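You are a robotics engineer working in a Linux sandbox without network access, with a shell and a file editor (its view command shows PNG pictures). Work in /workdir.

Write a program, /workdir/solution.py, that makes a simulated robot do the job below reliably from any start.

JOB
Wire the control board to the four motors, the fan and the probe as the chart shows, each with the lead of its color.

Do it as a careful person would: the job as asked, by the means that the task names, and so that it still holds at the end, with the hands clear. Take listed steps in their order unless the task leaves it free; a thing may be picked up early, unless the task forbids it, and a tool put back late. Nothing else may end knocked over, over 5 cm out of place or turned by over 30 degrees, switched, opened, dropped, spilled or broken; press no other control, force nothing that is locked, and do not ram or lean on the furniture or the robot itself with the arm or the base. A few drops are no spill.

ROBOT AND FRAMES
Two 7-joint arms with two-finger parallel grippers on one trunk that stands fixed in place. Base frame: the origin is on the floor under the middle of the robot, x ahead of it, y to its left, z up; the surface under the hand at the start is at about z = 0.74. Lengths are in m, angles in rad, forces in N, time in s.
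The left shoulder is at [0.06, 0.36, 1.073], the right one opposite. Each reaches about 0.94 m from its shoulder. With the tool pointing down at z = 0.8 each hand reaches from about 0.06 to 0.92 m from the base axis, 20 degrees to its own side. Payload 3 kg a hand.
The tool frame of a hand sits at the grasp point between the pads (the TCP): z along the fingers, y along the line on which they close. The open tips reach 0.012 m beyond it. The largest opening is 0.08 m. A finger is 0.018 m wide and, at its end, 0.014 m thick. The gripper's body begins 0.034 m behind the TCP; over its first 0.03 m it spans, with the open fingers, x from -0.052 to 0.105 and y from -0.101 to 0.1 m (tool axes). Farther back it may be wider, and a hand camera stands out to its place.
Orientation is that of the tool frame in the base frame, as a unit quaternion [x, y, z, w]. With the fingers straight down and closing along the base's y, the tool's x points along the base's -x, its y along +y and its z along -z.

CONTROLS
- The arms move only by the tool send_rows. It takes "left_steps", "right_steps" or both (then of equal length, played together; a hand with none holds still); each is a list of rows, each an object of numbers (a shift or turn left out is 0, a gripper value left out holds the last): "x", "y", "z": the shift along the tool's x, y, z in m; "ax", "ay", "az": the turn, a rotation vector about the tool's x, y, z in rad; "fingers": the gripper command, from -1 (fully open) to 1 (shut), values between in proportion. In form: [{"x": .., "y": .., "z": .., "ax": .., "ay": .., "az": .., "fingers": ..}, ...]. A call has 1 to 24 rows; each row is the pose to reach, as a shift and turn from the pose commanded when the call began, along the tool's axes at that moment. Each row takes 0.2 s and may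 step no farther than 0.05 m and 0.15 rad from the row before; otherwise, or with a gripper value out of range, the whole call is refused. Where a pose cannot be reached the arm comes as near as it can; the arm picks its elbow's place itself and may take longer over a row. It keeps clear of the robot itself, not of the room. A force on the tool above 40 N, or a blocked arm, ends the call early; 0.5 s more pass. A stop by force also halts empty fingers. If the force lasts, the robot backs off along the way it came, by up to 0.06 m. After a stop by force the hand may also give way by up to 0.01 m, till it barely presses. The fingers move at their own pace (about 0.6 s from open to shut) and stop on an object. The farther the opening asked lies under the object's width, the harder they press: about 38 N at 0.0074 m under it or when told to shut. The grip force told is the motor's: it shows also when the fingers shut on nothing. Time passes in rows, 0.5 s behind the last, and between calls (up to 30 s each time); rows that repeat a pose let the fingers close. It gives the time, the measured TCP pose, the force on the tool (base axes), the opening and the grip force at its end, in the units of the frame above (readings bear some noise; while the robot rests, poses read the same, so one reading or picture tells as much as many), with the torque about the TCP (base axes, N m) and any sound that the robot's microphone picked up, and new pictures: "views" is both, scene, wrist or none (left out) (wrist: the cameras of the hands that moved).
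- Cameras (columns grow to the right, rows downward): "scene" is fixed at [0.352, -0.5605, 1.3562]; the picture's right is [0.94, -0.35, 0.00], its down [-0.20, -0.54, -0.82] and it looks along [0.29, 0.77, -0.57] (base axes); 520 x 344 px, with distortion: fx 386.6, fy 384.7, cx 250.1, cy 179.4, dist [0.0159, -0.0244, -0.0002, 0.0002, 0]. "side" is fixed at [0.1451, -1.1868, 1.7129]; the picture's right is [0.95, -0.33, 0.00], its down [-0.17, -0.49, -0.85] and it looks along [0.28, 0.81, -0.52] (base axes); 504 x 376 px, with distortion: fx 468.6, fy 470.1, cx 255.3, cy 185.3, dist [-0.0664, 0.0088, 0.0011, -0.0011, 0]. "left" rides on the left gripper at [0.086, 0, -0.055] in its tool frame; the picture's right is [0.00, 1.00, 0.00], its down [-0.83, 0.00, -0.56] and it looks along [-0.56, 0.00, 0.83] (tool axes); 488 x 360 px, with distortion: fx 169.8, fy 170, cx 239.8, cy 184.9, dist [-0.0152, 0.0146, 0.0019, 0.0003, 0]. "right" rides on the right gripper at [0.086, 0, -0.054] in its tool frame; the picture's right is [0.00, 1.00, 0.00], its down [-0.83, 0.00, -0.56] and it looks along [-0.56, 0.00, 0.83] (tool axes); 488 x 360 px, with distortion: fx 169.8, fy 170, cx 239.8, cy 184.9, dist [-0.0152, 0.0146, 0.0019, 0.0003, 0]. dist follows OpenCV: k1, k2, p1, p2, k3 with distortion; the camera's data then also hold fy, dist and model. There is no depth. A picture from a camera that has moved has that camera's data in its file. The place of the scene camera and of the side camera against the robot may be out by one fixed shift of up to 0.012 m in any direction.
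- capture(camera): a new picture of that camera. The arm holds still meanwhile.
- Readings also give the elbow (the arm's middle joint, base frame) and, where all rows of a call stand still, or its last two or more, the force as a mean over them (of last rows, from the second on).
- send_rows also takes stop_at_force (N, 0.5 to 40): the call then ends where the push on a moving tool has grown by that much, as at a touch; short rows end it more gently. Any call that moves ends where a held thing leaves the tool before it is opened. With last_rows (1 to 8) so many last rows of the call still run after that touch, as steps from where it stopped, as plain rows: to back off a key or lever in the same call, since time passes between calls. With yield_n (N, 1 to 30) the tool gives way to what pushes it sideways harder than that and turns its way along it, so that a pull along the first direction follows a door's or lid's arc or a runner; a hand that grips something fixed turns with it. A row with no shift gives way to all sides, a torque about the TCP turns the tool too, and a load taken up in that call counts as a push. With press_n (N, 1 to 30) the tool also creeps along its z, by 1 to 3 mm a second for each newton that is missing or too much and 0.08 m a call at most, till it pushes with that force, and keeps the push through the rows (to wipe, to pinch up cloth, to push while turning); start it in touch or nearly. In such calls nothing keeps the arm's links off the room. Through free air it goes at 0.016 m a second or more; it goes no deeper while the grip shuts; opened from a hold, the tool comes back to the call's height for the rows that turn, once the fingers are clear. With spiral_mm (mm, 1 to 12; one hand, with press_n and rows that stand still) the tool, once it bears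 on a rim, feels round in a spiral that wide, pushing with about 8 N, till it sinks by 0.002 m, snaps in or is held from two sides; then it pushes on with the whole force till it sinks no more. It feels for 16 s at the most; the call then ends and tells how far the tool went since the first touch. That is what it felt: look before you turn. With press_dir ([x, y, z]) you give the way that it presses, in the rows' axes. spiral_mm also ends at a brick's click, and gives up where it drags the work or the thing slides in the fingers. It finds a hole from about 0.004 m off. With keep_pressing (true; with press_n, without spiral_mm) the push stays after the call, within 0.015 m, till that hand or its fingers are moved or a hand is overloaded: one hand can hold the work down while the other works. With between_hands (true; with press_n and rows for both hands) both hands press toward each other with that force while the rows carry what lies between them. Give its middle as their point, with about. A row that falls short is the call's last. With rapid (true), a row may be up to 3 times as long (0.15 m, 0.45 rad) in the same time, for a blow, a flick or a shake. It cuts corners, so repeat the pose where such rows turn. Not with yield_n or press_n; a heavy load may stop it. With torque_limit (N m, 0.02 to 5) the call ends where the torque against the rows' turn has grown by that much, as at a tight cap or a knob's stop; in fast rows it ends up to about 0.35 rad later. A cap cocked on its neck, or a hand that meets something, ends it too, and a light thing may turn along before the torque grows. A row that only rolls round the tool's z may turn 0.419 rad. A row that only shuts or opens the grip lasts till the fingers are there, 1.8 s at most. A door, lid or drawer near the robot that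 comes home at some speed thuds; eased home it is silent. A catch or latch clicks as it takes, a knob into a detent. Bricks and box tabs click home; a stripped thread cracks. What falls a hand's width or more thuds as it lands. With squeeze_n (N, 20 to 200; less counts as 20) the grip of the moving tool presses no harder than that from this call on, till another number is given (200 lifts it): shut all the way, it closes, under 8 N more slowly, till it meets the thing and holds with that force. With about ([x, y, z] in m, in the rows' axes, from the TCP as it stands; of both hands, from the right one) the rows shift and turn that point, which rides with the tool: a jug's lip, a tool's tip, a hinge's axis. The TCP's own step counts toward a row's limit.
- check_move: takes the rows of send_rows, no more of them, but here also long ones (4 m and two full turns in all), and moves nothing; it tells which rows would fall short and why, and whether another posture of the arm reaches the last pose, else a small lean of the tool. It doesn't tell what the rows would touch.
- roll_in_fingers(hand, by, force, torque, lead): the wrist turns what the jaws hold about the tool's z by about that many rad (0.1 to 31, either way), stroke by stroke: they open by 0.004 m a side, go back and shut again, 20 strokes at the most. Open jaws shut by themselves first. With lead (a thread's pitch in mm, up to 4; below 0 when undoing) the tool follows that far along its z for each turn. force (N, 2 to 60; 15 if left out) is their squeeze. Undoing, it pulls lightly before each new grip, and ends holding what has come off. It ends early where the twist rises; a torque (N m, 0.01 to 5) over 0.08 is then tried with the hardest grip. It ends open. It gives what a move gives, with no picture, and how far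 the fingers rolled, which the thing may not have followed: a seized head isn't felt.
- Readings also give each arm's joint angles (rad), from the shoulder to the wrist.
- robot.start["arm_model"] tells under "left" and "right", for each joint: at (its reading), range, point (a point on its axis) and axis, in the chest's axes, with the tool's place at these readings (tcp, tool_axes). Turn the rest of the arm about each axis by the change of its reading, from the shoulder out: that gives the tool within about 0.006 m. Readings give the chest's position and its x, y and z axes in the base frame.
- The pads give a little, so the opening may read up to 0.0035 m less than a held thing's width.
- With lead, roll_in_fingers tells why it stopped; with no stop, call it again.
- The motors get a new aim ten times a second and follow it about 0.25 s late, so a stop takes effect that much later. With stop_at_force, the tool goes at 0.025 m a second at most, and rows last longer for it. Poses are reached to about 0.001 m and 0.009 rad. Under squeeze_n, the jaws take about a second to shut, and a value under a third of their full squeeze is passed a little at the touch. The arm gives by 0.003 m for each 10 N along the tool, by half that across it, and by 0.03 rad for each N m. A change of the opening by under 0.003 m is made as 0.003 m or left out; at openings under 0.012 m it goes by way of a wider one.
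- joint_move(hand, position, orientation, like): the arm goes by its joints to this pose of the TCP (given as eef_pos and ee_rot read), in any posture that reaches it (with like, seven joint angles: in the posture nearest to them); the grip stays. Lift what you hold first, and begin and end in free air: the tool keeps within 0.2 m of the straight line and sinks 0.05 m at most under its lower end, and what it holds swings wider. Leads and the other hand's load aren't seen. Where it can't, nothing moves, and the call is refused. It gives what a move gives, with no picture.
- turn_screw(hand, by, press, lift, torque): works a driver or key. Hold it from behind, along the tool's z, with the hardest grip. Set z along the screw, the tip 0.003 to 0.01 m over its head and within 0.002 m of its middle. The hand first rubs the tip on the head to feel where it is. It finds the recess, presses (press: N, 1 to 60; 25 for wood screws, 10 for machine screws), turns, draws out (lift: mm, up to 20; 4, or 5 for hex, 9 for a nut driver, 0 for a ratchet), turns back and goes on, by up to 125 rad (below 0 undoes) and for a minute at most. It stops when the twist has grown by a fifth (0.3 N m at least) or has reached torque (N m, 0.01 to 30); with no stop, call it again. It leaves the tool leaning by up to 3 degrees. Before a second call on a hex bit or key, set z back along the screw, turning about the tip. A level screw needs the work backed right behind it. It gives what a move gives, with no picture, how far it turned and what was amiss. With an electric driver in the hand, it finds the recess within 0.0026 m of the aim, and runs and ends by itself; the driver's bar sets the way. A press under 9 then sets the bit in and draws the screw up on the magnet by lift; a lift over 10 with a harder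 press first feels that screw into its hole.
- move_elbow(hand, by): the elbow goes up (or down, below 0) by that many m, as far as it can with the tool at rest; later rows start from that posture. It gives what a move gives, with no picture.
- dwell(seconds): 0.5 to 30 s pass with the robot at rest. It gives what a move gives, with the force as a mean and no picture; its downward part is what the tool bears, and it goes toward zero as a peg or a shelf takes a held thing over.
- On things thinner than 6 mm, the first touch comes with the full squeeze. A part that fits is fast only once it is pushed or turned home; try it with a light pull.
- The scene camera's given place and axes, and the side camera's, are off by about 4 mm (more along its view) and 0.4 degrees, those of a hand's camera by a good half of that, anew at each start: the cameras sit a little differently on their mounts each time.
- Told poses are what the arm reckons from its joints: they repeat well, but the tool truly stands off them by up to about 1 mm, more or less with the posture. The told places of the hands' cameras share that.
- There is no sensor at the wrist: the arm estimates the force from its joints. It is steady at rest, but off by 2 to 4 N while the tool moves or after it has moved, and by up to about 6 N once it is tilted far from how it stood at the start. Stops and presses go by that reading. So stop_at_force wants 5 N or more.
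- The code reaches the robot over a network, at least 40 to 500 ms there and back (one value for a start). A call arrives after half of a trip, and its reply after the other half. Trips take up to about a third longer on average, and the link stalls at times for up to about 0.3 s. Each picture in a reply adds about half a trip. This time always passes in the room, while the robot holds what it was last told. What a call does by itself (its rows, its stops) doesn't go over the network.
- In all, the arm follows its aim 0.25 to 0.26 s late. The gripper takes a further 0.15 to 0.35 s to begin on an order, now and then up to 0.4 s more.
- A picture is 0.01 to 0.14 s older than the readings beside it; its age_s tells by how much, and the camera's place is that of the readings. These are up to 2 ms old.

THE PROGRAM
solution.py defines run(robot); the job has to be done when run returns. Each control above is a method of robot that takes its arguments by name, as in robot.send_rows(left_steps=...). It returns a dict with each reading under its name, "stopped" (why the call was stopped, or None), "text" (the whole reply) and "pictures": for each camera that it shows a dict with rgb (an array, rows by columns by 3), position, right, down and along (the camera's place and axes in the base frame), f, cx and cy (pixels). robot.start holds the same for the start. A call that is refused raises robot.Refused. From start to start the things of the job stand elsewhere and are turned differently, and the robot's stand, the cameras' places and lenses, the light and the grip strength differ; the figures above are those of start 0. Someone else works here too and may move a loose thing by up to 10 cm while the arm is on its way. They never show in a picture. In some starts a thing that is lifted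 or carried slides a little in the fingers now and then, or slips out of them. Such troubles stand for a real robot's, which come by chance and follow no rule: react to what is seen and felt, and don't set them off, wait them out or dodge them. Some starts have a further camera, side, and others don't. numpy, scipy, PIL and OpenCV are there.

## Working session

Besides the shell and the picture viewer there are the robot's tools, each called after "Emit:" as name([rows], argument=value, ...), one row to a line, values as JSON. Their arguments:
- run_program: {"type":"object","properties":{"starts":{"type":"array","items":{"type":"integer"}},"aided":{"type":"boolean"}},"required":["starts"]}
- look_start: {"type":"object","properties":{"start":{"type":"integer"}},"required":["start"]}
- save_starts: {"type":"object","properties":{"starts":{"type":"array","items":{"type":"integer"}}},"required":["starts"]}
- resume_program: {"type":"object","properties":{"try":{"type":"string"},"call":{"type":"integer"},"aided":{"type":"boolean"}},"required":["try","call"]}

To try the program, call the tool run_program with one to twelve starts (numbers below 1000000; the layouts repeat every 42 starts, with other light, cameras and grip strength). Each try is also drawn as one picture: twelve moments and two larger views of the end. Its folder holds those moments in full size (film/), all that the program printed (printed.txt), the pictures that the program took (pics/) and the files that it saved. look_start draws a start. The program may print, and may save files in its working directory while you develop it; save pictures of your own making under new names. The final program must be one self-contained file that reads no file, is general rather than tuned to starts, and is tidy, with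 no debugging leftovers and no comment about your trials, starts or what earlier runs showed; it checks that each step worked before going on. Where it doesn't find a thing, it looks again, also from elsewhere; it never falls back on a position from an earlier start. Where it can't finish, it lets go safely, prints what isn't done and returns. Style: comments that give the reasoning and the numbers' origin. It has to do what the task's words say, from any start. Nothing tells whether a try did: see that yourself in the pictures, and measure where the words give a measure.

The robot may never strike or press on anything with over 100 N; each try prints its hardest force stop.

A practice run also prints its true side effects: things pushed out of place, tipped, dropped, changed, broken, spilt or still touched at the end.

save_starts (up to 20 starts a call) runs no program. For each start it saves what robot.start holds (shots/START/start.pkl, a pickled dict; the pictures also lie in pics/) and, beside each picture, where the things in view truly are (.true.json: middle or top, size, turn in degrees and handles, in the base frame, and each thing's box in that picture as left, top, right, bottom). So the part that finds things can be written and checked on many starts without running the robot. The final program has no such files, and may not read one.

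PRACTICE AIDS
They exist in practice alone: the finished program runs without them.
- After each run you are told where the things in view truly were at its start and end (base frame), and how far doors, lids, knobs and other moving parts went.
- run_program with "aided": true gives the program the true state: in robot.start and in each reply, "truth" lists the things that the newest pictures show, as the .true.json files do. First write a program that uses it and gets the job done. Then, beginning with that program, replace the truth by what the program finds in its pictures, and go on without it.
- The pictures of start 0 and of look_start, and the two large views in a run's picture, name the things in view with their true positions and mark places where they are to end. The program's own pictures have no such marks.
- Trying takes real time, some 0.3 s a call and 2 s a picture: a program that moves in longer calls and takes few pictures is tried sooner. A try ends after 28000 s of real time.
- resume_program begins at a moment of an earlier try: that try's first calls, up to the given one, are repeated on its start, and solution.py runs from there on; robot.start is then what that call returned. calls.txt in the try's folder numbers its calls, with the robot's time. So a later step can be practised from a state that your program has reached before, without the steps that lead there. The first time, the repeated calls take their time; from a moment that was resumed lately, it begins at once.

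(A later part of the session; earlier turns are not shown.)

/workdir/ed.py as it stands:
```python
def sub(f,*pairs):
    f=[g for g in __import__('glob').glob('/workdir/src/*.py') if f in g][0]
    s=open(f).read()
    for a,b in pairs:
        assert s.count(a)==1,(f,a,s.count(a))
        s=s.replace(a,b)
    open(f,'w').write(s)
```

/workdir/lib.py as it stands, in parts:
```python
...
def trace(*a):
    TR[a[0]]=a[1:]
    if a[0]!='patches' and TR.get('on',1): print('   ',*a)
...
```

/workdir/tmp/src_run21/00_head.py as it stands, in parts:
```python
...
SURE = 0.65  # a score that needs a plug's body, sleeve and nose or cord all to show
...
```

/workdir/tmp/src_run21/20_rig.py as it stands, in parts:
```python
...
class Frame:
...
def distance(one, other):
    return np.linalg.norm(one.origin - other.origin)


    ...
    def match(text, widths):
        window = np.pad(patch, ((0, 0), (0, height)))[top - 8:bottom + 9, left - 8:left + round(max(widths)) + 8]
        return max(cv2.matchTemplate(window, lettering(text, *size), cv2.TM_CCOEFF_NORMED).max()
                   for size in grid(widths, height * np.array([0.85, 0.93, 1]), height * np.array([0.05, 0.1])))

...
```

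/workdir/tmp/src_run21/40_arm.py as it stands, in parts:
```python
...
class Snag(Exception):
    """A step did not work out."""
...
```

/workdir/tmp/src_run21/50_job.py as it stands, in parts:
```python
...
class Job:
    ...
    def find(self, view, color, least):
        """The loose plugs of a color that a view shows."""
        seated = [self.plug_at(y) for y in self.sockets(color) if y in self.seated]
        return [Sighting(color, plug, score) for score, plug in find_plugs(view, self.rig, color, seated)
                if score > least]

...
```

View /workdir/tmp/m.png

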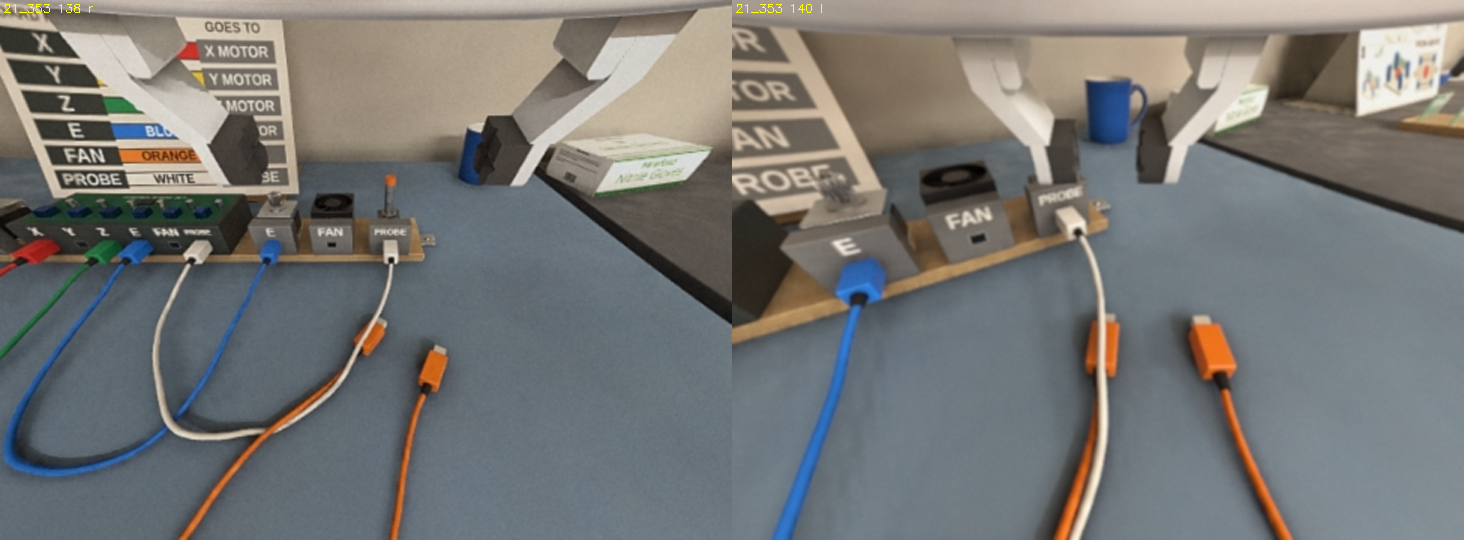

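```bash
cd /workdir && python - <<'EOF'
from ed import sub
sub('job',
 ('''            found = sorted(self.find(views[0], color, 0.3), key=lambda seen: distance(seen.plug, plug) - 0.1 * min(seen.score, SURE))
            if not found:
                raise Snag("the plug is no longer there")
            old, plug = plug, found[0].plug
            if distance(plug, old) < 0.025:
''','''            old = plug
            if found := self.find(views[0], color, 0.3):  # under a cord it may show only from the sides
                plug = min(found, key=lambda seen: distance(seen.plug, old) - 0.1 * min(seen.score, SURE)).plug
            if distance(plug, old) < 0.025:
'''))
sub('plug',
 ('''    # Blurred by 5 mm, a 16 mm body keeps 0.85 of its color and a 4 mm cord only a third.
''','''    # Blurred by 5 mm, a 16 mm body keeps 0.85 of its color, or half under a cord; a cord keeps a third.
'''),('if cover.max() < 0.5:','if cover.max() < 0.43:'))
EOF
cat > t_x.py <<'EOF'
import re,glob,numpy as np,collections
H=[];L=[];Rd=[]
for d in sorted(sum([glob.glob(f'runs/{r:03d}_*') for r in (11,17,18,21)],[])):
    T=open(d+'/trace.txt').read(); c=None
    for l in T.split('\n'):
        if m:=re.match(r'\[\d+\] CONNECT (\w+)',l): c=m.group(1)
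        if m:=re.match(r'\[(\d+)\] held (\[.*?\]) (\[.*?\]) (\S+) socket \[.*?\] (\S+)',l): H.append((float(m.group(4)),float(m.group(5)),c,d[6:],m.group(1),m.group(2),m.group(3)))
        if m:=re.match(r'\[(\d+)\] lying \w+ \[.*?\] \[.*?\] (\S+) (\S+)',l): L.append((float(m.group(2)),float(m.group(3)),c,d[6:],m.group(1)))
        if (m:=re.match(r'\[(\d+)\] read \[.*?\] (\S+) (\S+)',l)) and '011' not in d: Rd.append((float(m.group(2)),float(m.group(3)),d[6:],m.group(1)))
for h in sorted(H)[:12]: print(*h)
print(sorted(h[1] for h in H)[:12])
for h in sorted(L)[:6]: print(*h)
print(sorted(Rd)[:5]); print(sorted(Rd,key=lambda r:r[1])[:5])
EOF
python t_x.py
```

```text
0.5 0.78 blue 18_start39 37 [-0.6  0.2  0.2] [-0.3 -0.4]
0.5 0.8 blue 21_start265 37 [-0.8 -0.1  0.8] [ 0.3 -0.9  0.6]
0.5 0.92 blue 21_start265 52 [-0.7 -0.2  0.4] [ 0.6 -0.7  0. ]
0.53 0.73 blue 18_start37 54 [-0.6 -0.1  0. ] [0.4 0.6]
0.53 0.74 blue 17_start28 141 [-0.6  0.1  1. ] [0.7 0.3]
0.53 0.78 blue 11_start18 94 [-1.1 -0.2  0.6] [-0. -0.]
0.53 0.83 blue 21_start265 33 [-1.4  0.   2.1] [0.2 3.3 0.5]
0.53 0.88 blue 11_start16 135 [-1.1  0.   1.1] [ 0.2 -1.1]
0.56 0.14 orange 11_start3 246 [0.1 0.1 0.1] [0.7 1.4]
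0.56 0.71 blue 18_start39 21 [-1.1 -0.   0.3] [-0.4 -0.5]
0.59 0.88 green 21_start397 56 [ 0.3 -0.   0.1] [-0.   2.1  1.4]
0.62 0.71 blue 11_start16 152 [-0.7 -0.3  0.7] [-0.8  0.4]
[0.14, 0.38, 0.38, 0.4, 0.42, 0.45, 0.46, 0.46, 0.46, 0.48, 0.48, 0.48]
0.56 0.84 yellow 17_start33 162
0.6 0.7 white 21_start44 167
0.61 0.65 green 18_start78 90
0.61 0.82 orange 11_start3 239
0.61 0.84 yellow 17_start27 175
0.62 0.59 white 11_start18 228
[(-0.25, 0.43, '17_start28', '12'), (0.15, 1.15, '21_start265', '13'), (0.93, 0.34, '21_start134', '4'), (1.28, 0.85, '21_start265', '8'), (1.31, 1.14, '17_start28', '8')]
[(0.93, 0.34, '21_start134', '4'), (2.54, 0.34, '21_start134', '5'), (2.56, 0.41, '17_start20', '4'), (-0.25, 0.43, '17_start28', '12'), (2.6, 0.43, '21_start353', '5')]
```

```bash
cd /workdir && ls && wc -l src/*.py && cat src/00_head.py src/10_view.py
```

```text
ba0.py
base0.py
build.py
devlog.py
ed.py
hack.py
lib.py
mont.py
pics
runs
seg.sh
seq.sh
sh.py
shots
show.py
solution.py
src
start0
t_c2.py
t_chart.py
t_chart0.py
t_elbow.py
t_fit.py
t_gr.py
t_held.py
t_ins.py
t_lab0.py
t_ly.py
t_moved.py
t_occ.py
t_plug.py
t_put.py
t_rig.py
t_roll.py
t_top.py
t_trap.py
t_trap2.py
t_word.py
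t_x.py
tmp
tr.py
tr.sh
tr2.sh
trb.sh
util.py
   85 src/00_head.py
  138 src/10_view.py
  200 src/20_rig.py
  242 src/30_plug.py
  150 src/40_arm.py
  567 src/50_job.py
 1382 total
"""Wire a control board to four motors, a fan and a probe as the chart behind them shows.

All seeing is done with the hand cameras. The chart and the labels over the sockets tell which
lead goes where. The leads lie tangled, so they are wired one by one, the topmost first. Each plug
is looked at from three sides, taken from above, measured in the fingers against its socket and
pushed in till it snaps. A plug that is covered, turned away or beyond one arm's reach is first
laid on a bare spot. At the end every plug is looked at in its socket.

Lengths are in m, angles in rad, forces in N.
"""
from collections import Counter, defaultdict, namedtuple
from contextlib import suppress
from functools import cached_property
from itertools import combinations, pairwise, permutations

import cv2
import numpy as np
from scipy import ndimage
from scipy.optimize import least_squares, linear_sum_assignment
from scipy.spatial.transform import Rotation

UP = np.array([0.0, 0.0, 1.0])

# The bench, and the rig (board and devices on their plank), measured in rectified close-ups.
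# The rig's frame: origin on the socket face in the middle of the board, at socket height;
# x into the face, y to the left, z up.
TABLE_ABOUT = 0.74  # from the robot's description
BENCH_DEPTH = 0.32  # the bench ends a little farther than this in front of the sockets
SOCKET_HEIGHT = 0.030
SOCKET_RIM = (0.0124, 0.0090)  # the thin bright rim round each socket
PORTS = (0.090, 0.054, 0.018, -0.018, -0.054, -0.090)  # y of the board's sockets
DEVICES = (0.315, 0.245, 0.175, -0.175, -0.245, -0.315)  # y of the devices' sockets
GROUPS = (DEVICES[:3], PORTS, DEVICES[3:])  # sockets that fit into one close picture
LABEL_RISE = 0.019  # a label's middle over its socket
PCB_SIZE, PCB_MIDDLE = (0.218, 0.072), (0.044, 0.0, 0.023)
PLANK_FRONT, PLANK_HALF = -0.008, 0.365
RIG_BOX = ([0.0, -PLANK_HALF, -SOCKET_HEIGHT], [0.1, PLANK_HALF, 0.072])  # up to the probe's top
NAMES = ("X", "Y", "Z", "E", "FAN", "PROBE")
CHART_NAMES = ("X MOTOR", "Y MOTOR", "Z MOTOR", "E MOTOR", "FAN", "PROBE")

# Colors, once a picture is scaled so that the bench top reads TABLE_RGB:
# hue and its tolerance in degrees, and the saturation half way between bench or wood and plastic.
TABLE_RGB = np.array([0.90, 1.0, 1.065], np.float32)
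HUES = {"red": (3, 11, 0.52), "orange": (24, 10, 0.60), "yellow": (46, 11, 0.60),
        "green": (128, 38, 0.30), "blue": (214, 14, 0.52)}
COLORS = (*HUES, "white")

# A lead, measured in close-ups. A plug's frame: origin in the middle of its body, x to the nose.
BODY = np.array([0.014, 0.008, 0.007])  # half sizes
EDGE_ROUNDING = 0.0003  # the rounded edges pull the outline in by this much
NOSE_LENGTH = 0.009
TIP = BODY[0] + NOSE_LENGTH
SLEEVE_END = -0.025  # where the cord leaves the black sleeve
NOSE_BOX = ([BODY[0], -0.005, -0.003], [TIP - 0.0003, 0.005, 0.003])
SLEEVE_BOX = ([SLEEVE_END - 0.01, -0.004, -0.003], [-BODY[0], 0.004, 0.003])  # with the cord's start
CORD_LENGTH, CORD_RADIUS = 0.42, 0.002

# The hand. Sizes are from the robot's description, or measured in its own camera's pictures.
PAD_CORNER = (0.0098, 0.0089, -0.0053)  # tool frame; y counts from the pad's gripping face
FINGER_ROW = 222  # the fingertips begin past this row of the hand's picture
LEAN = np.radians(15)  # fingers that lean this much toward the rig reach 5 cm farther
ELBOW_TWIST = -0.2  # the third joint; below zero the elbow leans inward
GRIP = np.array([-0.0035, 0.0, 0.011])  # the TCP on a plug; the tips end over cords on the bench

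# Heights of the TCP over the bench.
CARRY_HEIGHT = 0.066  # a held plug clears the seated ones by 10 mm
HOVER = 0.088  # the fingers clear seated plugs, the hand's body clears the rig
OVER_RIG = 0.125  # the fingers clear the probe, the rig's tallest part

# Openings of the fingers. The pads give, so a grip reads about 1 mm under the true width.
WIDE_OPEN = 0.08
SET_FREE = 0.04  # a plug that its cord swings round cannot jam in this opening
AROUND_PLUG = 0.023  # 3.5 mm to spare on each side, too little for a cord
AROUND_CORD = 0.014
PLUG_GAPS = (0.0143, 0.0162)  # on a plug's width and nothing else
ON_SIDE_GAPS = (0.0123, 0.0143)  # on its height
EMPTY = 0.0015  # a cord still reads 0.0025

# Forces. The arm's estimate is off by up to 4 N, and plugs take 5 to 25 N to go in or come out.
TOUCH = 8
PUSHES = (16, 30, 30)

SURE = 0.65  # a score that needs a plug's body, sleeve and nose or cord all to show
MOST_TRIES = 12  # for one socket; laying its plug elsewhere counts as a try
MOST_STEPS = 72  # six for each socket


# ---------------------------------------------------------------------------- geometry, pictures
def unit(angle):
    """The level direction at that bearing."""
    return np.array([np.cos(angle), np.sin(angle), 0.0])


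def wrap(angle):
    return (angle + np.pi) % (2 * np.pi) - np.pi


def axes_at(yaw, pitch=0.0, roll=0.0):
    """Axes (columns) ahead, left and up of a thing at that bearing, its front raised by pitch."""
    return Rotation.from_euler("ZYX", [yaw, -pitch, roll]).as_matrix()


def grid(*values):
    """All combinations of the given coordinates, one to a row."""
    return np.stack(np.meshgrid(*values, indexing="ij"), -1).reshape(-1, len(values)).astype(float)


def sample(image, uv, outside=0.0):
    """The image's values at the pixels uv (any leading shape), interpolated."""
    if image.ndim == 3:
        return np.stack([sample(image[..., c], uv, outside) for c in range(image.shape[2])], -1)
    return ndimage.map_coordinates(image, [uv[..., 1], uv[..., 0]], order=1, cval=outside)


def ramp(x, zero, one):
    """A soft threshold: 0 at x = zero, 1 at x = one."""
    return np.clip((x - zero) / (one - zero), 0.0, 1.0)


class View:
    """A picture with its camera. mount is the camera's true shift (its own axes) and roll."""

    def __init__(self, picture, mount=np.zeros(4), table_rgb=None):
        told = np.array([picture["right"], picture["down"], picture["along"]], float)
        self.position = np.asarray(picture["position"], float) + mount[:3] @ told
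        self.axes = axes_at(mount[3]).T @ told
        self.focal = np.array([picture["f"], picture.get("fy", picture["f"])])
        self.centre = np.array([picture["cx"], picture["cy"]])
        self.dist = np.asarray(picture.get("dist", np.zeros(5)), float)
        self.pixels = picture["rgb"]
        if table_rgb is not None:
            self.table_rgb = table_rgb

    def project(self, points):
        """Pixels of base-frame points; what lies far outside the view goes to -1e4."""
        p = (np.asarray(points) - self.position) @ self.axes.T
        x, y = (p[..., i] / np.maximum(p[..., 2], 1e-4) for i in (0, 1))
        k1, k2, p1, p2, k3 = self.dist
        r2 = x * x + y * y
        gain = 1 + r2 * (k1 + r2 * (k2 + r2 * k3))
        bent = np.stack([x * gain + 2 * p1 * x * y + p2 * (r2 + 2 * x * x),
                         y * gain + p1 * (r2 + 2 * y * y) + 2 * p2 * x * y], -1)
        return np.where(r2[..., None] < 4.0, bent * self.focal + self.centre, -1e4)

    def at(self, image, points, outside=0.0):
        """The values that a per-pixel map has where these points appear."""
        return sample(image, self.project(points), outside)

    @cached_property
    def rgb(self):
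        return self.pixels.astype(np.float32)

    @cached_property
    def grey(self):
        return self.rgb.mean(2)

    @cached_property
    def table_rgb(self):
        """The bench's color. It fills the first rows, which look down past the fingers."""
        height, width = self.grey.shape
        pixels = self.rgb[:height * 2 // 5:2, width // 6:-width // 6:2].reshape(-1, 3)
        tint = pixels / (pixels.sum(1, keepdims=True) + 1)
        off = np.linalg.norm(tint - np.median(tint, axis=0), axis=1)
        return np.median(pixels[off <= max(0.06, np.median(off))], axis=0)  # without the leads

    @cached_property
    def balanced(self):
        return (self.rgb + 1) * TABLE_RGB / (self.table_rgb + 1)

    @cached_property
    def masks(self):
        """For each lead color, and for black, how surely each pixel shows it (0 to 1)."""
        hue, saturation, value = cv2.split(cv2.cvtColor(self.balanced, cv2.COLOR_RGB2HSV))
        masks = {}
        for color, (middle, tolerance, least) in HUES.items():
            off = np.abs((hue - middle + 180) % 360 - 180)
            masks[color] = (ramp(off, tolerance + 2, tolerance - 2) * ramp(value, 0.12, 0.25)
                            * ramp(saturation, least - 0.08, least + 0.08))
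        # The bench stays bluish even where it shines, white plastic is warm even in shade.
        warmth = (self.balanced[..., 0] - self.balanced[..., 2]) / value
        masks["white"] = (ramp(warmth + 0.15 * np.maximum(value - 1.2, 0), -0.04, 0.05)
                          * ramp(value, 0.7, 1.0) * ramp(saturation, 0.38, 0.28))
        masks["black"] = ramp(value, 0.75, 0.45) * ramp(warmth, -0.22, -0.08) * ramp(saturation, 0.6, 0.4)
        return masks


def find_pad_corners(view, position, axes, gap):
    """Where the corner between black pad and light finger shows: (points, pixels, contrast).

    Both edges at that corner have the finger behind them, so the background does not matter.
    """
    points, pixels, contrasts = [], [], []
    for side in (-1, 1):
        corner = np.array([PAD_CORNER[0], side * (gap / 2 + PAD_CORNER[1]), PAD_CORNER[2]])
        edges = []
        for along in ([0, 0, 1], [-1, 0, 0]):
            line = corner + np.outer(np.linspace(0.002, 0.015, 12), along)
            uv = view.project(position + line @ axes.T)
            normal = (uv[-1] - uv[0])[::-1] * [1, -1]
            edges.append((uv, normal * side * np.sign(normal[0]) / np.linalg.norm(normal)))
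        shift = np.zeros(2)
        for reach, step, half in ((18, 1.0, 1.5), (1.5, 0.1, 0.8)):
            steps = np.arange(-reach, reach + step / 2, step)
            shifts = (shift + grid(steps, steps))[:, None]
            score = 1.0
            for uv, normal in edges:
                rise = (sample(view.grey, uv + shifts + half * normal)
                        - sample(view.grey, uv + shifts - half * normal))
                score = score * np.maximum(rise.mean(1) - rise.std(1), 0)
            shift = shifts[score.argmax(), 0]
        points.append(position + axes @ corner)
        pixels.append(view.project(points[-1]) + shift)
        contrasts.append(np.sqrt(score.max()))
    return np.array(points), np.array(pixels), min(contrasts)


def measure_mount(picture, position, axes, gap):
    """How a hand camera truly sits, from where its own pads show; None if they are not found."""
    points, pixels, contrast = find_pad_corners(View(picture), position, axes, gap)
    mount = least_squares(lambda m: (View(picture, m).project(points) - pixels).ravel(),
                          np.zeros(4), x_scale=1e-3).x
    plausible = contrast > 8 and np.abs(mount[:3]).max() < 0.012 and abs(mount[3]) < 0.025
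    return mount if plausible else None
```

```bash
cd /workdir && cat src/20_rig.py
```

```text
# ------------------------------------------------------------------------ the rig and the chart
class Frame:
    """A place and its axes, to go between a thing's own coordinates and the base frame."""

    def __init__(self, origin, yaw, pitch=0.0, roll=0.0):
        self.origin = np.array(origin, float)
        self.yaw, self.pitch, self.roll = wrap(yaw), pitch, roll
        self.angles = np.array([self.yaw, pitch, roll])
        self.axes = axes_at(*self.angles)
        self.ahead = self.axes[:, 0]
        self.height = self.origin[2] - TABLE_ABOUT  # over the bench
        self.numbers = np.r_[self.origin, self.angles]

    @classmethod
    def of(cls, numbers):
        return cls(numbers[:3], *numbers[3:])

    def point(self, local):
        return self.origin + np.asarray(local) @ self.axes.T

    def local(self, points):
        return (np.asarray(points) - self.origin) @ self.axes

    def shifted(self, by):
        return Frame(self.origin + by, *self.angles)

    def at_height(self, height):
        return self.shifted((height - self.height) * UP)


def distance(one, other):
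    return np.linalg.norm(one.origin - other.origin)


def find_board(view):
    """The rig's frame, to a few millimetres, from the board's green top; None if not seen."""
    step = 0.002
    xs, ys = np.arange(0.3, 1.1, step), np.arange(-0.6, 0.8, step)
    top = TABLE_ABOUT + SOCKET_HEIGHT + PCB_MIDDLE[2]
    red, green, blue = (view.at(view.rgb, grid(xs, ys, [top])) + 5).T
    mask = ((green > 1.35 * red) & (green > 1.15 * blue)).reshape(len(xs), -1).astype(np.uint8)
    mask = cv2.morphologyEx(mask, cv2.MORPH_CLOSE, np.ones((9, 9)))  # bridges the heat sinks
    mask = cv2.morphologyEx(mask, cv2.MORPH_OPEN, np.ones((5, 5)))  # drops the green lead
    for outline in cv2.findContours(mask, cv2.RETR_EXTERNAL, cv2.CHAIN_APPROX_NONE)[0]:
        corners = cv2.boxPoints(cv2.minAreaRect(outline))[:, ::-1] * step + [xs[0], ys[0]]
        short, long = sorted(np.diff(corners[:3], axis=0), key=np.linalg.norm)
        if np.allclose([np.linalg.norm(long), np.linalg.norm(short)], PCB_SIZE, atol=0.018):
            yaw = np.arctan(-long[0] / long[1])
            return Frame(np.r_[corners.mean(0), top] - axes_at(yaw) @ PCB_MIDDLE, yaw)
    return None


def face_patch(view, rig, y, z, half_width, half_height, step):
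    """A grey picture of part of the socket face, as seen square on."""
    across, down = (np.arange(-round(h / step), round(h / step) + 1) * step
                    for h in (half_width, half_height))
    points = rig.point(grid([0.0], y - across, z - down))
    return view.at(view.grey, points).reshape(len(across), -1).T.astype(np.float32)


def find_socket(view, rig, y, reach):
    """The middle of the empty socket within reach of y on the face, and how well it matches."""
    step, half = 0.0002, (0.0084, 0.0062)
    across, down = np.meshgrid(*(np.arange(-round(h / step), round(h / step) + 1) * step for h in half))
    outward = np.maximum(np.abs(across) - SOCKET_RIM[0] / 2, np.abs(down) - SOCKET_RIM[1] / 2)
    pixel = np.linalg.norm(rig.point([0, y, 0]) - view.position) / view.focal[0]
    patch = face_patch(view, rig, y, 0.0, half[0] + reach, half[1] + reach, step)
    patch = ndimage.gaussian_filter(patch, 0.4 * pixel / step)
    match = -1.0
    # The board's face is dark and a device's is grey; light may or may not fall into the hole.
    for hole, face in grid([0.1, 0.3], [0.25 if y in PORTS else 0.6]):
        model = np.where(outward < -0.0004, hole, np.where(outward < 0.0004, 1.0, face))
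        model = ndimage.gaussian_filter(model, 0.9 * pixel / step, mode="nearest").astype(np.float32)
        match = np.maximum(match, cv2.matchTemplate(patch, model, cv2.TM_CCOEFF_NORMED))
    row, column = np.unravel_index(match.argmax(), match.shape) - np.array(match.shape) // 2
    return rig.point([0.0, y - column * step, -row * step]), float(match.max())


def fit_rig(rig, sightings):
    """The rig's frame that best explains the (view, y, point) sightings, and their misses in px."""
    def misses(x):
        moved = Frame(rig.origin + x[:3], rig.yaw + x[3])
        return np.concatenate([view.project(moved.point([0, y, 0])) - view.project(point)
                               for view, y, point in sightings])
    # A weak pull to the old frame keeps the fit determined while few sockets are known.
    x = least_squares(lambda x: np.r_[misses(x) / 0.5, x / [0.006, 0.006, 0.004, 0.03]],
                      np.zeros(4), loss="soft_l1", x_scale=1e-3).x
    return Frame(rig.origin + x[:3], rig.yaw + x[3]), np.linalg.norm(misses(x).reshape(-1, 2), axis=1)


def lettering(text, width, height, blur):
    """Bold light text that fills a box of that size, with a margin of 4 px."""
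    canvas = np.zeros((90, 400), np.uint8)
    cv2.putText(canvas, text, (15, 65), cv2.FONT_HERSHEY_SIMPLEX, 1.8, 255, 7, cv2.LINE_AA)
    left, top, across, down = cv2.boundingRect(canvas)
    ink = cv2.resize(canvas[top:top + down, left:left + across], (round(width), round(height)),
                     interpolation=cv2.INTER_AREA)
    return ndimage.gaussian_filter(np.pad(ink.astype(np.float32), 4), blur, mode="constant")


def likenesses(patch, words):
    """How much the light lettering in a patch looks like each word, whole and by its first letter."""
    # A light margin that reaches into the patch fills whole rows or columns; letters don't.
    patch = patch - np.maximum(patch.min(1)[:, None], patch.min(0)[None, :])
    patch = np.pad(np.maximum(patch - np.percentile(patch, 15), 0), 10).astype(np.float32)
    rows, columns = np.nonzero(patch >= 0.45 * np.percentile(patch, 99.5))
    (top, bottom), (left, right) = (np.percentile(i, [0.3, 99.7]).astype(int) for i in (rows, columns))
    height, width = bottom + 1 - top, right + 1 - left
    if min(height, width) < 10 or min(top, left) < 10:
        return np.zeros(len(words))

    def match(text, widths):
        window = np.pad(patch, ((0, 0), (0, height)))[top - 8:bottom + 9, left - 8:left + round(max(widths)) + 8]
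        return max(cv2.matchTemplate(window, lettering(text, *size), cv2.TM_CCOEFF_NORMED).max()
                   for size in grid(widths, height * np.array([0.85, 0.93, 1]), height * np.array([0.05, 0.1])))

    # A letter is about 0.85 times as wide as high.
    return [match(word, [width - 2, width + 2]) + 2 * match(word[0], height * np.array([0.65, 0.75, 0.85, 0.95]))
            - abs(np.log(width / height / 0.85 / len(word))) for word in words]


def read_words(patches, words):
    """Which of the words each patch shows, each being used once; None if that is in doubt."""
    likeness = np.array([likenesses(patch, words) for patch in patches])
    rows, chosen = linear_sum_assignment(-likeness)
    best = likeness[rows, chosen]
    # What is lost by swapping any two answers shows how sure the reading is.
    loss = best[:, None] + best[None, :] - likeness[:, chosen] - likeness[:, chosen].T
    np.fill_diagonal(loss, np.inf)
    trace("read", chosen, best.min(), loss.min())
    return list(chosen) if best.min() > 1.5 and loss.min() > 0.12 else None


def read_labels(rig, views):
    """Name -> y of six sockets, from the labels over them; views holds a view for each y."""
    patches = [face_patch(view, rig, y, LABEL_RISE, 0.017 if y in PORTS else 0.021, 0.0068, 0.0002)
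               for y, view in views.items()]
    order = read_words(patches, NAMES)
    return order and {NAMES[i]: y for i, y in zip(order, views)}


def chart_cells(view):
    """The chart's five colored cells from top to bottom: (color, left end, right end) in px."""
    bars = {}
    for color in HUES:
        # Opening drops the colored fringes of sharp edges, closing fills in the lettering.
        mask = cv2.morphologyEx((view.masks[color] > 0.3).astype(np.uint8), cv2.MORPH_OPEN, np.ones((3, 3)))
        mask = cv2.morphologyEx(mask, cv2.MORPH_CLOSE, np.ones((1, 71)))
        bars[color] = []
        for outline in cv2.findContours(mask, cv2.RETR_EXTERNAL, cv2.CHAIN_APPROX_NONE)[0]:
            left, top, width, height = cv2.boundingRect(outline)
            if width > 40 and height > 4 and width > 3 * height:  # a cell is about 80 by 12 px
                u, v = outline[:, 0].T
                # A hand camera hangs upside down: the chart's left is the picture's right.
                ends = [[u[near].mean(), (v[near].min() + v[near].max()) / 2]
                        for near in (u > left + width - 5, u < left + 4)]
                bars[color].append(np.array(ends))
    if not all(bars.values()):
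        return None
    red = max(bars["red"], key=lambda ends: ends[0, 0] - ends[1, 0])
    cells = [(color, *min(found, key=lambda ends: np.abs(ends - red)[:, 0].sum()))
             for color, found in bars.items()]
    return sorted(cells, key=lambda cell: -cell[1][1])


def read_chart(view):
    """The chart's rows as (board port, lead color, device); None if it cannot be read."""
    cells = chart_cells(view)
    if cells is None:
        return None
    ends = np.array([end for cell in cells for end in cell[1:]])

    def patch(to_pixels, row, left, right):
        """Part of a row. Chart units: the color column spans -0.5 to 0.5, rows are 1 apart."""
        across, down = np.arange(left, right, 0.004), np.arange(row - 0.3, row + 0.3, 0.016)
        uv = cv2.perspectiveTransform(grid(across, down)[None], to_pixels)[0]
        return sample(view.grey, uv).reshape(len(across), -1).T

    # The white cell does not stand out from the sheet. Its row is the one that leaves the others
    # evenly spaced and has a dark port cell beside a light lead cell.
    options = []
    for white in range(6):
        places = np.array([[side, row] for row in range(6) if row != white for side in (-0.5, 0.5)])
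        to_pixels = cv2.findHomography(places, ends)[0]
        if to_pixels is not None and np.abs(cv2.perspectiveTransform(places[None], to_pixels)[0] - ends).max() < 3.5:
            light, dark = (np.median(patch(to_pixels, white, *span)) for span in ((-0.45, 0.45), (-1.15, -0.58)))
            options.append((light / (dark + 1), white, to_pixels))
    if not options:
        return None
    _, white, to_pixels = max(options, key=lambda option: option[0])
    colors = [cell[0] for cell in cells]
    colors.insert(white, "white")
    trace("patches", [patch(to_pixels, row, -1.4, 1.5) for row in range(6)])
    ports = read_words([patch(to_pixels, row, -1.17, -0.55) for row in range(6)], NAMES)
    devices = read_words([patch(to_pixels, row, 0.55, 1.19) for row in range(6)], CHART_NAMES)
    if ports is None or devices is None:
        return None
    return [(NAMES[p], color, NAMES[d]) for p, color, d in zip(ports, colors, devices)]
```

```bash
cd /workdir && cat src/30_plug.py
```

```text
# ---------------------------------------------------------------------------------------- plugs
def crosses_box(eye, points, low, high, before=np.inf):
    """Whether the sight lines to points pass through a box; with before=1, ahead of the points."""
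    with np.errstate(divide="ignore", invalid="ignore"):
        a, b = ((corner - eye) / (points - eye) for corner in (low, high))
    enter, leave = np.minimum(a, b).max(1), np.maximum(a, b).min(1)
    return (enter < leave) & (enter < before)


# Test points in the plug's frame: in the body, just round it, on the nose, the sleeve and the cord.
IN_BODY = np.r_[grid([-12, -6, 0, 6, 12], [-6, 0, 6], [6]), grid([-12, 0, 12], [-6, 6], [-5])] / 1000
ROUND_BODY = np.r_[grid([-12, -4, 4, 12], [-10.5, 10.5], [-7, 8]), grid([-17, 17], [-7.5, 7.5], [-7, 8])] / 1000
ON_NOSE = grid([18, 20.5], [-2.5, 2.5], [3]) / 1000
ON_SLEEVE = grid([-22, -19.5, -17], [0], [1]) / 1000
ON_CORD = grid([-34, -31, -28], [0], [-1]) / 1000


def plug_scores(view, color, origins, yaw):
    """How much a level plug at each origin looks like the picture: 1 is a perfect match."""
    frame = Frame(origins.mean(0), yaw)
    eye = frame.local(view.position)

    def share(name, local):
        if not len(local):
            return 0.5
        return view.at(view.masks[name], origins[:, None] + local @ frame.axes.T).mean(1)

    def clear(local, margin, before=np.inf):
        return local[~crosses_box(eye, local, -BODY - margin, BODY + margin, before)]

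    body = share(color, IN_BODY) - share(color, clear(ROUND_BODY, 0.001))
    nose = share("white", clear(ON_NOSE, 0.0005, 1))
    sleeve = share("black", clear(ON_SLEEVE, 0.0005, 1))
    return 0.55 * body + 0.12 * nose + 0.2 * sleeve + 0.13 * share(color, ON_CORD)


def match_plug(views, color, near):
    """The level plug close to a point that matches the views best: (score, frame)."""
    def search(plug, step, turns, rises=(0.0,)):
        steps = np.arange(-2, 3) * step
        sight = views[0].position - plug.origin
        origins = plug.origin + grid(steps, steps, rises) @ [[1, 0, 0], [0, 1, 0], sight / sight[2]]
        yaws = plug.yaw + np.radians(turns)
        scores = np.mean([[plug_scores(view, color, origins, yaw) for yaw in yaws] for view in views], axis=0)
        turn, place = np.unravel_index(scores.argmax(), scores.shape)
        return scores.max(), Frame(origins[place], yaws[turn])

    rises = (0.0, 0.004, 0.008, 0.013, 0.018) if len(views) > 1 else (0.0,)  # it may lie on other leads
    rough = search(Frame(near, 0.0), 0.004, np.arange(0, 360, 15), rises)[1]
    # The rough steps may miss the thin parts that tell front from back, so both ways are tried.
    better = search(rough, 0.0015, np.r_[-12:13:4, 168:193:4])[1]
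    return search(better, 0.0006, (-3, 0, 3))


def in_sight(view, points, margin=0):
    """Whether points show in the part of a hand's picture that its fingers never cover."""
    u, v = np.moveaxis(view.project(points), -1, 0)
    return (u > margin) & (u < view.grey.shape[1] - 1 - margin) & (v > margin) & (v < FINGER_ROW - margin)


def plain_to_see(view, rig, points, margin):
    """Whether points on the bench show well enough: not behind the rig, and from 28 degrees or more."""
    eye, local = rig.local(view.position), rig.local(points)
    steep = (eye - local)[:, 2] > np.sin(np.radians(28)) * np.linalg.norm(eye - local, axis=1)
    return in_sight(view, points, margin) & steep & ~crosses_box(eye, local, *RIG_BOX, 1)


def find_plugs(view, rig, color, seated):
    """The loose plugs of that color on the bench as (score, frame), best first."""
    step = 0.003
    xs, ys = np.arange(-BENCH_DEPTH, 0.08, step), np.arange(-0.62, 0.62, step)
    points = rig.point(grid(xs, ys, [BODY[2] - SOCKET_HEIGHT]))
    usable = plain_to_see(view, rig, points, 0)
    for plug in seated:
        usable &= ~crosses_box(plug.local(view.position), plug.local(points), -BODY - 0.002, BODY + 0.002)
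    cover = np.zeros(len(points))
    cover[usable] = view.at(view.masks[color], points[usable])
    # Blurred by 5 mm, a 16 mm body keeps 0.85 of its color, or half under a cord; a cord keeps a third.
    cover = ndimage.gaussian_filter(cover.reshape(len(xs), -1), 0.005 / step).ravel()
    found = []
    for _ in range(8):
        if cover.max() < 0.43:
            break
        near = points[cover.argmax()]
        cover[np.linalg.norm(points - near, axis=1) < 0.018] = 0
        if in_sight(view, near, 15):
            found.append(match_plug([view], color, near))
    plugs = []
    for score, frame in sorted(found, key=lambda item: -item[0]):
        if score > 0.2 and all(distance(frame, other) > 0.014 for _, other in plugs):
            plugs.append((score, frame))
    return plugs


def crossings(view, rig, upper, lower):
    """How much shows one lead crossing over another, where it cuts a gap into a straight stretch."""
    points = rig.point(grid(np.arange(-BENCH_DEPTH, -0.02, 0.002), np.arange(-0.5, 0.5, 0.002),
                            [2 * CORD_RADIUS - SOCKET_HEIGHT]))
    points = points[in_sight(view, points, 20)]
    points = points[view.at(view.masks[upper], points) > 0.8]
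    lines = np.array([np.outer(np.arange(0.006, 0.025, 0.003), unit(angle)) for angle in np.arange(0, np.pi, 0.1)])
    before, after = (view.at(view.masks[lower], points[:, None, None] + side * lines).mean(2) for side in (-1, 1))
    return np.sum(np.minimum(before, after).max(1) > 0.6)


def box_outline(eye, low, high, count):
    """Points on the edges that bound a box as seen from eye, each with its edge's direction."""
    middle, half = np.add(low, high) / 2, np.subtract(high, low) / 2
    rows = []
    for k in range(3):
        i, j = (k + 1) % 3, (k + 2) % 3
        for a, b in grid([-1, 1], [-1, 1]):
            if (a * (eye - middle)[i] > half[i]) != (b * (eye - middle)[j] > half[j]):
                for t in np.linspace(-0.8, 0.8, count):
                    point = middle.copy()
                    point[[i, j, k]] += a * half[i], b * half[j], t * half[k]
                    rows.append(np.r_[point, np.eye(3)[k]])
    return np.array(rows)


def plug_outline(eye, color):
    """The outline of what shows the plug's color, in its frame: (points, directions)."""
    body = (EDGE_ROUNDING - BODY, BODY - EDGE_ROUNDING)
    rows = box_outline(eye, *body, 6)
    if color == "white":  # the light grey nose does not stand out from this body
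        nose = box_outline(eye, *NOSE_BOX, 3)
        rows = np.r_[rows[~crosses_box(eye, rows[:, :3], *NOSE_BOX)], nose[~crosses_box(eye, nose[:, :3], *body)]]
    rows = rows[~crosses_box(eye, rows[:, :3], *SLEEVE_BOX)]
    return rows[:, :3], rows[:, 3:]


def find_edges(view, color, plug, reach):
    """A plug's outline within reach pixels of where it should be.

    Gives points on it (plug frame), the edge's pixel and normal for each, and which were seen.
    """
    local, directions = plug_outline(plug.local(view.position), color)
    uv = view.project(plug.point(local))
    normals = (view.project(plug.point(local + 0.001 * directions)) - uv)[:, ::-1] * [1, -1]
    normals /= np.linalg.norm(normals, axis=1, keepdims=True) + 1e-9
    normals *= np.sign(((uv - view.project(plug.origin)) * normals).sum(1))[:, None]
    steps = np.arange(-reach, reach + 0.01, 0.125)

    def profile(image, offset):
        return sample(image, uv[:, None] + (steps[:, None] + offset) * normals[:, None])

    # An edge is a jump in the picture with the plug's color inside it and not outside.
    mask = view.masks[color]
    jump = np.linalg.norm(profile(view.balanced, 0.75) - profile(view.balanced, -0.75), axis=2)
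    leaves = profile(mask, -2.0) * (1 - np.minimum(profile(mask, 2.0), profile(mask, 3.5)))
    strength = ndimage.gaussian_filter1d(jump, 4, axis=1) * ramp(leaves, 0.1, 0.5)
    return local, uv + steps[strength.argmax(1), None] * normals, normals, strength.max(1) > 0.08


def fit_outline(views, color, plug, spread, reaches):
    """Fit the body's outline to the pictures' edges: (frame, share of the outline that is met).

    The plug is where it is said to be, give or take spread (along, across, up, yaw, pitch, roll);
    reaches lists how many pixels to search in each round.
    """
    def frame_of(x):
        return Frame.of(plug.numbers + np.r_[axes_at(plug.yaw) @ x[:3], x[3:]])

    def misses(x):
        frame = frame_of(x)
        return np.concatenate([((view.project(frame.point(local)) - pixels) * normals).sum(1)[seen]
                               for view, (local, pixels, normals, seen) in zip(views, edges)])

    x = np.zeros(6)
    for reach in reaches:
        edges = [find_edges(view, color, frame_of(x), reach) for view in views]
        x = least_squares(lambda x: np.r_[misses(x) / 0.7, x / spread], x, loss="soft_l1", x_scale=spread).x
    return frame_of(x), np.sum(np.abs(misses(x)) < 1.2) / sum(len(edge[0]) for edge in edges)


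def refine_lying(views, color, plug):
    """A loose plug, which may lie askew on other leads."""
    return fit_outline(views, color, plug, [0.002, 0.002, 0.002, 0.1, 0.08, 0.08], (3.5, 2.5, 1.5))


def refine_held(view, color, plug):
    """A plug between the pads, which let it slide, tip and, being soft, roll a little."""
    return fit_outline([view], color, plug, [0.001, 0.0006, 0.002, 0.02, 0.05, 0.04], (7, 4, 2))


def refine_seated(views, color, plug):
    """A plug in a socket, which leaves it free only to stand out."""
    return fit_outline(views, color, plug, [0.003, 0.0005, 0.0002, 0.02, 0.02, 0.02], (5, 3, 1.5))


def cord_in_fingers(view, color, hand):
    """Whether another lead runs between the fingers: on its way out it covers a pad or the plug."""
    spots = grid([-PAD_CORNER[0]], np.arange(-0.0145, 0.0146, 0.0005), np.arange(-0.007, 0.013, 0.0005))
    low = spots[:, 2] < 0.002
    for name in set(COLORS) - {color}:
        # Higher up only the pads count, and not for white, since their tops may shine.
        used = low if name == "white" else low | (np.abs(spots[:, 1]) > BODY[1])
        if view.at(view.masks[name], hand.point(spots[used])).sum() > 80:  # 5 mm of cord
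            return True
    return False


def follow_cord(views, color, plug):
    """The first 8 cm of a plug's cord, as frames 5 mm apart that point along it to the plug.

    The cord is stiff enough for that stretch to be an arc; the one that the views show is taken.
    """
    step = 0.005
    length = np.arange(1, 17) * step
    arcs = grid(np.arange(-0.3, 0.31, 0.05), np.arange(-30, 31, 1.0), np.arange(-0.2, 0.31, 0.05))
    turn, bend, slope = arcs.T[..., None]
    yaws = plug.yaw + turn + bend * length
    x, y, z = plug.point([SLEEVE_END, 0, 0])
    points = np.stack([x - step * np.cumsum(np.cos(yaws), 1), y - step * np.cumsum(np.sin(yaws), 1),
                       np.maximum(z + slope * length, TABLE_ABOUT + CORD_RADIUS)], -1)
    shows = np.mean([view.at(ndimage.gaussian_filter(view.masks[color], 1.5), points) for view in views], 0)
    best = shows.sum(1).argmax()
    return [Frame(point, yaw) for point, yaw, seen in zip(points[best], yaws[best], shows[best]) if seen > 0.4]


def in_other_leads(views, color, points):
    """Which points lie in a lead of another color: all views that see them show it there."""
    seen = np.array([in_sight(view, points) for view in views])
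    taken = np.zeros(len(points), bool)
    for name in set(COLORS) - {color}:
        shows = np.array([view.at(view.masks[name], points) > 0.3 for view in views])
        taken |= (shows | ~seen).all(0)
    return taken & (seen.sum(0) > 1)


def cord_course(one, other):
    """About where the cord between two plugs runs: a cubic curve of the cord's length."""
    t = np.linspace(0, 1, 40)[:, None]
    a, b = (plug.point([SLEEVE_END, 0, 0]) for plug in (one, other))
    for pull in np.arange(0.3, 0.0, -0.01):
        curve = ((1 - t) ** 3 * a + 3 * (1 - t) ** 2 * t * (a - pull * one.ahead)
                 + 3 * (1 - t) * t ** 2 * (b - pull * other.ahead) + t ** 3 * b)
        if np.linalg.norm(np.diff(curve, axis=0), axis=1).sum() < CORD_LENGTH:
            break
    return curve
```

```bash
cd /workdir && cat src/40_arm.py
```

```text
# ----------------------------------------------------------------------------------------- arms
class Snag(Exception):
    """A step did not work out."""


class Arm:
    """One arm with its camera. A hand's pose is a Frame at the TCP whose x points the way the
    camera looks and whose pitch is the fingers' lean."""

    TOOL = np.diag([-1.0, 1.0, -1.0])  # the tool's axes in that frame

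    def __init__(self, robot, name, side):
        self.robot, self.name, self.side = robot, name, side
        self.shoulder = np.add(robot.start["chest position"], [0.06, side * 0.36, 0.0])
        self.rest = Frame([0.6, side * 0.47, 1.0], 0.0, LEAN)
        self.rig = None
        self.mounts = []
        self.heard_pop = False  # the sound of a plug that is pulled out
        self.note(robot.start)
        self.aim = self.pose

    def note(self, reply):
        self.reply = reply
        self.heard_pop |= self.heard("pop")
        axes = Rotation.from_quat(reply[self.name + "_ee_rot"]).as_matrix() @ self.TOOL
        yaw, pitch, roll = Rotation.from_matrix(axes).as_euler("ZYX")
        self.pose = Frame(reply[self.name + "_eef_pos"], yaw, -pitch, roll)
        self.gap = reply[self.name + "_finger_gap"]
        self.force = np.array(reply[self.name + "_force"])
        picture = reply.get("pictures", {}).get(self.name)
        if picture and self.gap > 0.078 and len(self.mounts) < 7:
            mount = measure_mount(picture, self.pose.origin, axes @ self.TOOL, self.gap)
            if mount is not None:
                self.mounts.append(mount)

    def heard(self, sound):
        """Whether the microphone picked up that sound during the last move."""
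        return any(line.startswith("heard") and sound in line for line in self.reply.get("text", "").splitlines())

    def view(self):
        """The picture that came with the last move."""
        mount = np.median(self.mounts, axis=0) if self.mounts else np.zeros(4)
        return View(self.reply["pictures"][self.name], mount)

    def spare_reach(self, pose):
        """How much farther the arm could stretch. The lengths are those of the arm's model: the
        wrist lies 0.207 m behind the TCP and 0.088 m aside, at most 0.712 m from the shoulder."""
        up = pose.axes[:, 2]
        out = pose.origin + 0.207 * up - self.shoulder
        return 0.712 - np.hypot(out @ up, np.linalg.norm(np.cross(out, up)) - 0.088)

    def reaches(self, pose, spare=0.0):
        """Whether the arm gets there. Its last joint ends 119 degrees outward of the arm's line."""
        x, y, _ = pose.origin - self.shoulder
        twist = self.side * (pose.yaw - np.arctan2(y, x))
        return self.spare_reach(pose) > spare and twist < np.radians(105) and abs(pose.yaw) < np.radians(150)

    def move(self, *poses, step=0.045, gap=None, settle=0, **options):
        """Go through the poses, step metres to a row. False if the move was stopped."""
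        path, last = [], self.aim
        for pose in poses:
            a, b = last.numbers, pose.numbers
            count = max(np.linalg.norm((b - a)[:3]) / step, np.abs(b - a)[3:].sum() / 0.14, 1)
            path += [Frame.of(x) for x in np.linspace(a, b, int(np.ceil(count)) + 1)[1:]]
            last = pose
        path += [last] * settle
        views = options.pop("views", "none")
        for first in range(0, len(path), 24):
            part, tool = path[first:first + 24], self.aim.axes @ self.TOOL
            rows = []
            for pose in part:
                turn = Rotation.from_matrix(tool.T @ pose.axes @ self.TOOL).as_rotvec()
                values = np.r_[(pose.origin - self.aim.origin) @ tool, turn]
                rows.append(dict(zip(("x", "y", "z", "ax", "ay", "az"), map(float, values))))
                if gap is not None:
                    rows[-1]["fingers"] = float(1 - 2 * gap / WIDE_OPEN)
            try:
                self.note(self.robot.send_rows(**{self.name + "_steps": rows}, **options,
                                               views=views if first + 24 >= len(path) else "none"))
            except self.robot.Refused as refusal:
                raise Snag(f"a move was refused: {refusal}") from refusal
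            trace_move(self, part[-1])
            if self.reply["stopped"]:
                self.aim = self.pose
                return False
            # Rows count from the pose last commanded, which a stop sets to about where the tool
            # is. Leaning toward the readings keeps their noise at those stops from adding up.
            miss = np.clip(self.pose.numbers - part[-1].numbers, -0.01, 0.01)
            free = np.linalg.norm(self.force) < 6 and "out of reach" not in self.reply["text"]
            self.aim = Frame.of(part[-1].numbers + free * miss * (0.3 if np.abs(miss[:3]).max() < 0.002 else 0.7))
        return True

    def reach(self, *poses, **options):
        """A move that has to arrive."""
        if not self.move(*poses, **options):
            raise Snag(f"the {self.name} hand was stopped")
        if np.linalg.norm(self.pose.origin - poses[-1].origin) > 0.01:
            raise Snag(f"the {self.name} hand fell short")

    def travel(self, pose, **options):
        """Take the empty hand somewhere, over the plugs; over the rig too, if the fingers are past its face."""
        ends = self.aim, pose
        fingers = np.vstack([end.point(grid([-0.009, 0.009], [-0.06, 0.06], [0])) for end in ends])
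        height = OVER_RIG if self.rig and self.rig.local(fingers)[:, 0].max() > 0.003 else HOVER
        if not self.move(*(end.at_height(height) for end in ends if end.height < height - 0.01), pose, **options):
            self.move(ends[0].at_height(max(ends[0].height, OVER_RIG)), step=0.01, stop_at_force=TOUCH)
            raise Snag(f"the {self.name} hand was stopped")

    def look(self, pose, gap=WIDE_OPEN):
        """A picture from that pose, or from as near to it as the arm reaches."""
        while self.spare_reach(pose) < 0:
            pose = pose.shifted(0.01 * (self.shoulder - pose.origin) * [1, 1, 0])
        self.travel(pose, gap=gap, settle=2, views="wrist")
        return self.view()

    def tuck_elbow(self):
        """Move by move the elbow wanders; bring it back a little inward, away from the room."""
        joints = np.array(self.reply[self.name + "_joint angles"])
        drift = joints[2] - ELBOW_TWIST
        if abs(drift) > 0.25:
            joints[[0, 2]] += drift, -drift
            orientation = Rotation.from_matrix(self.aim.axes @ self.TOOL).as_quat()
            with suppress(self.robot.Refused):
                self.note(self.robot.joint_move(hand=self.name, position=self.aim.origin.tolist(),
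                                                orientation=orientation.tolist(), like=joints.tolist()))
            trace("tuck", self.name, drift, np.array(self.reply[self.name + "_joint angles"]) * 100, (self.pose.numbers - self.aim.numbers) * 1000)

    def set_gap(self, gap):
        self.move(self.aim, gap=gap, settle=1)


class Hold(namedtuple("Hold", "offset turns")):
    """How a plug sits in a hand: its middle in the hand's frame, and its angles less the hand's."""

    @classmethod
    def of(cls, plug, hand):
        return cls(hand.local(plug.origin), plug.angles - hand.angles)

    def squared(self):
        """The same once the pads have brought the plug to their middle and in line with them."""
        return Hold(self.offset * [1, 0, 1], self.turns * [0, 1, 0])

    def plug(self, hand):
        return Frame(hand.point(self.offset), *(hand.angles + self.turns))

    def hand(self, plug):
        angles = plug.angles - self.turns
        return Frame(plug.origin - axes_at(*angles) @ self.offset, *angles)
```

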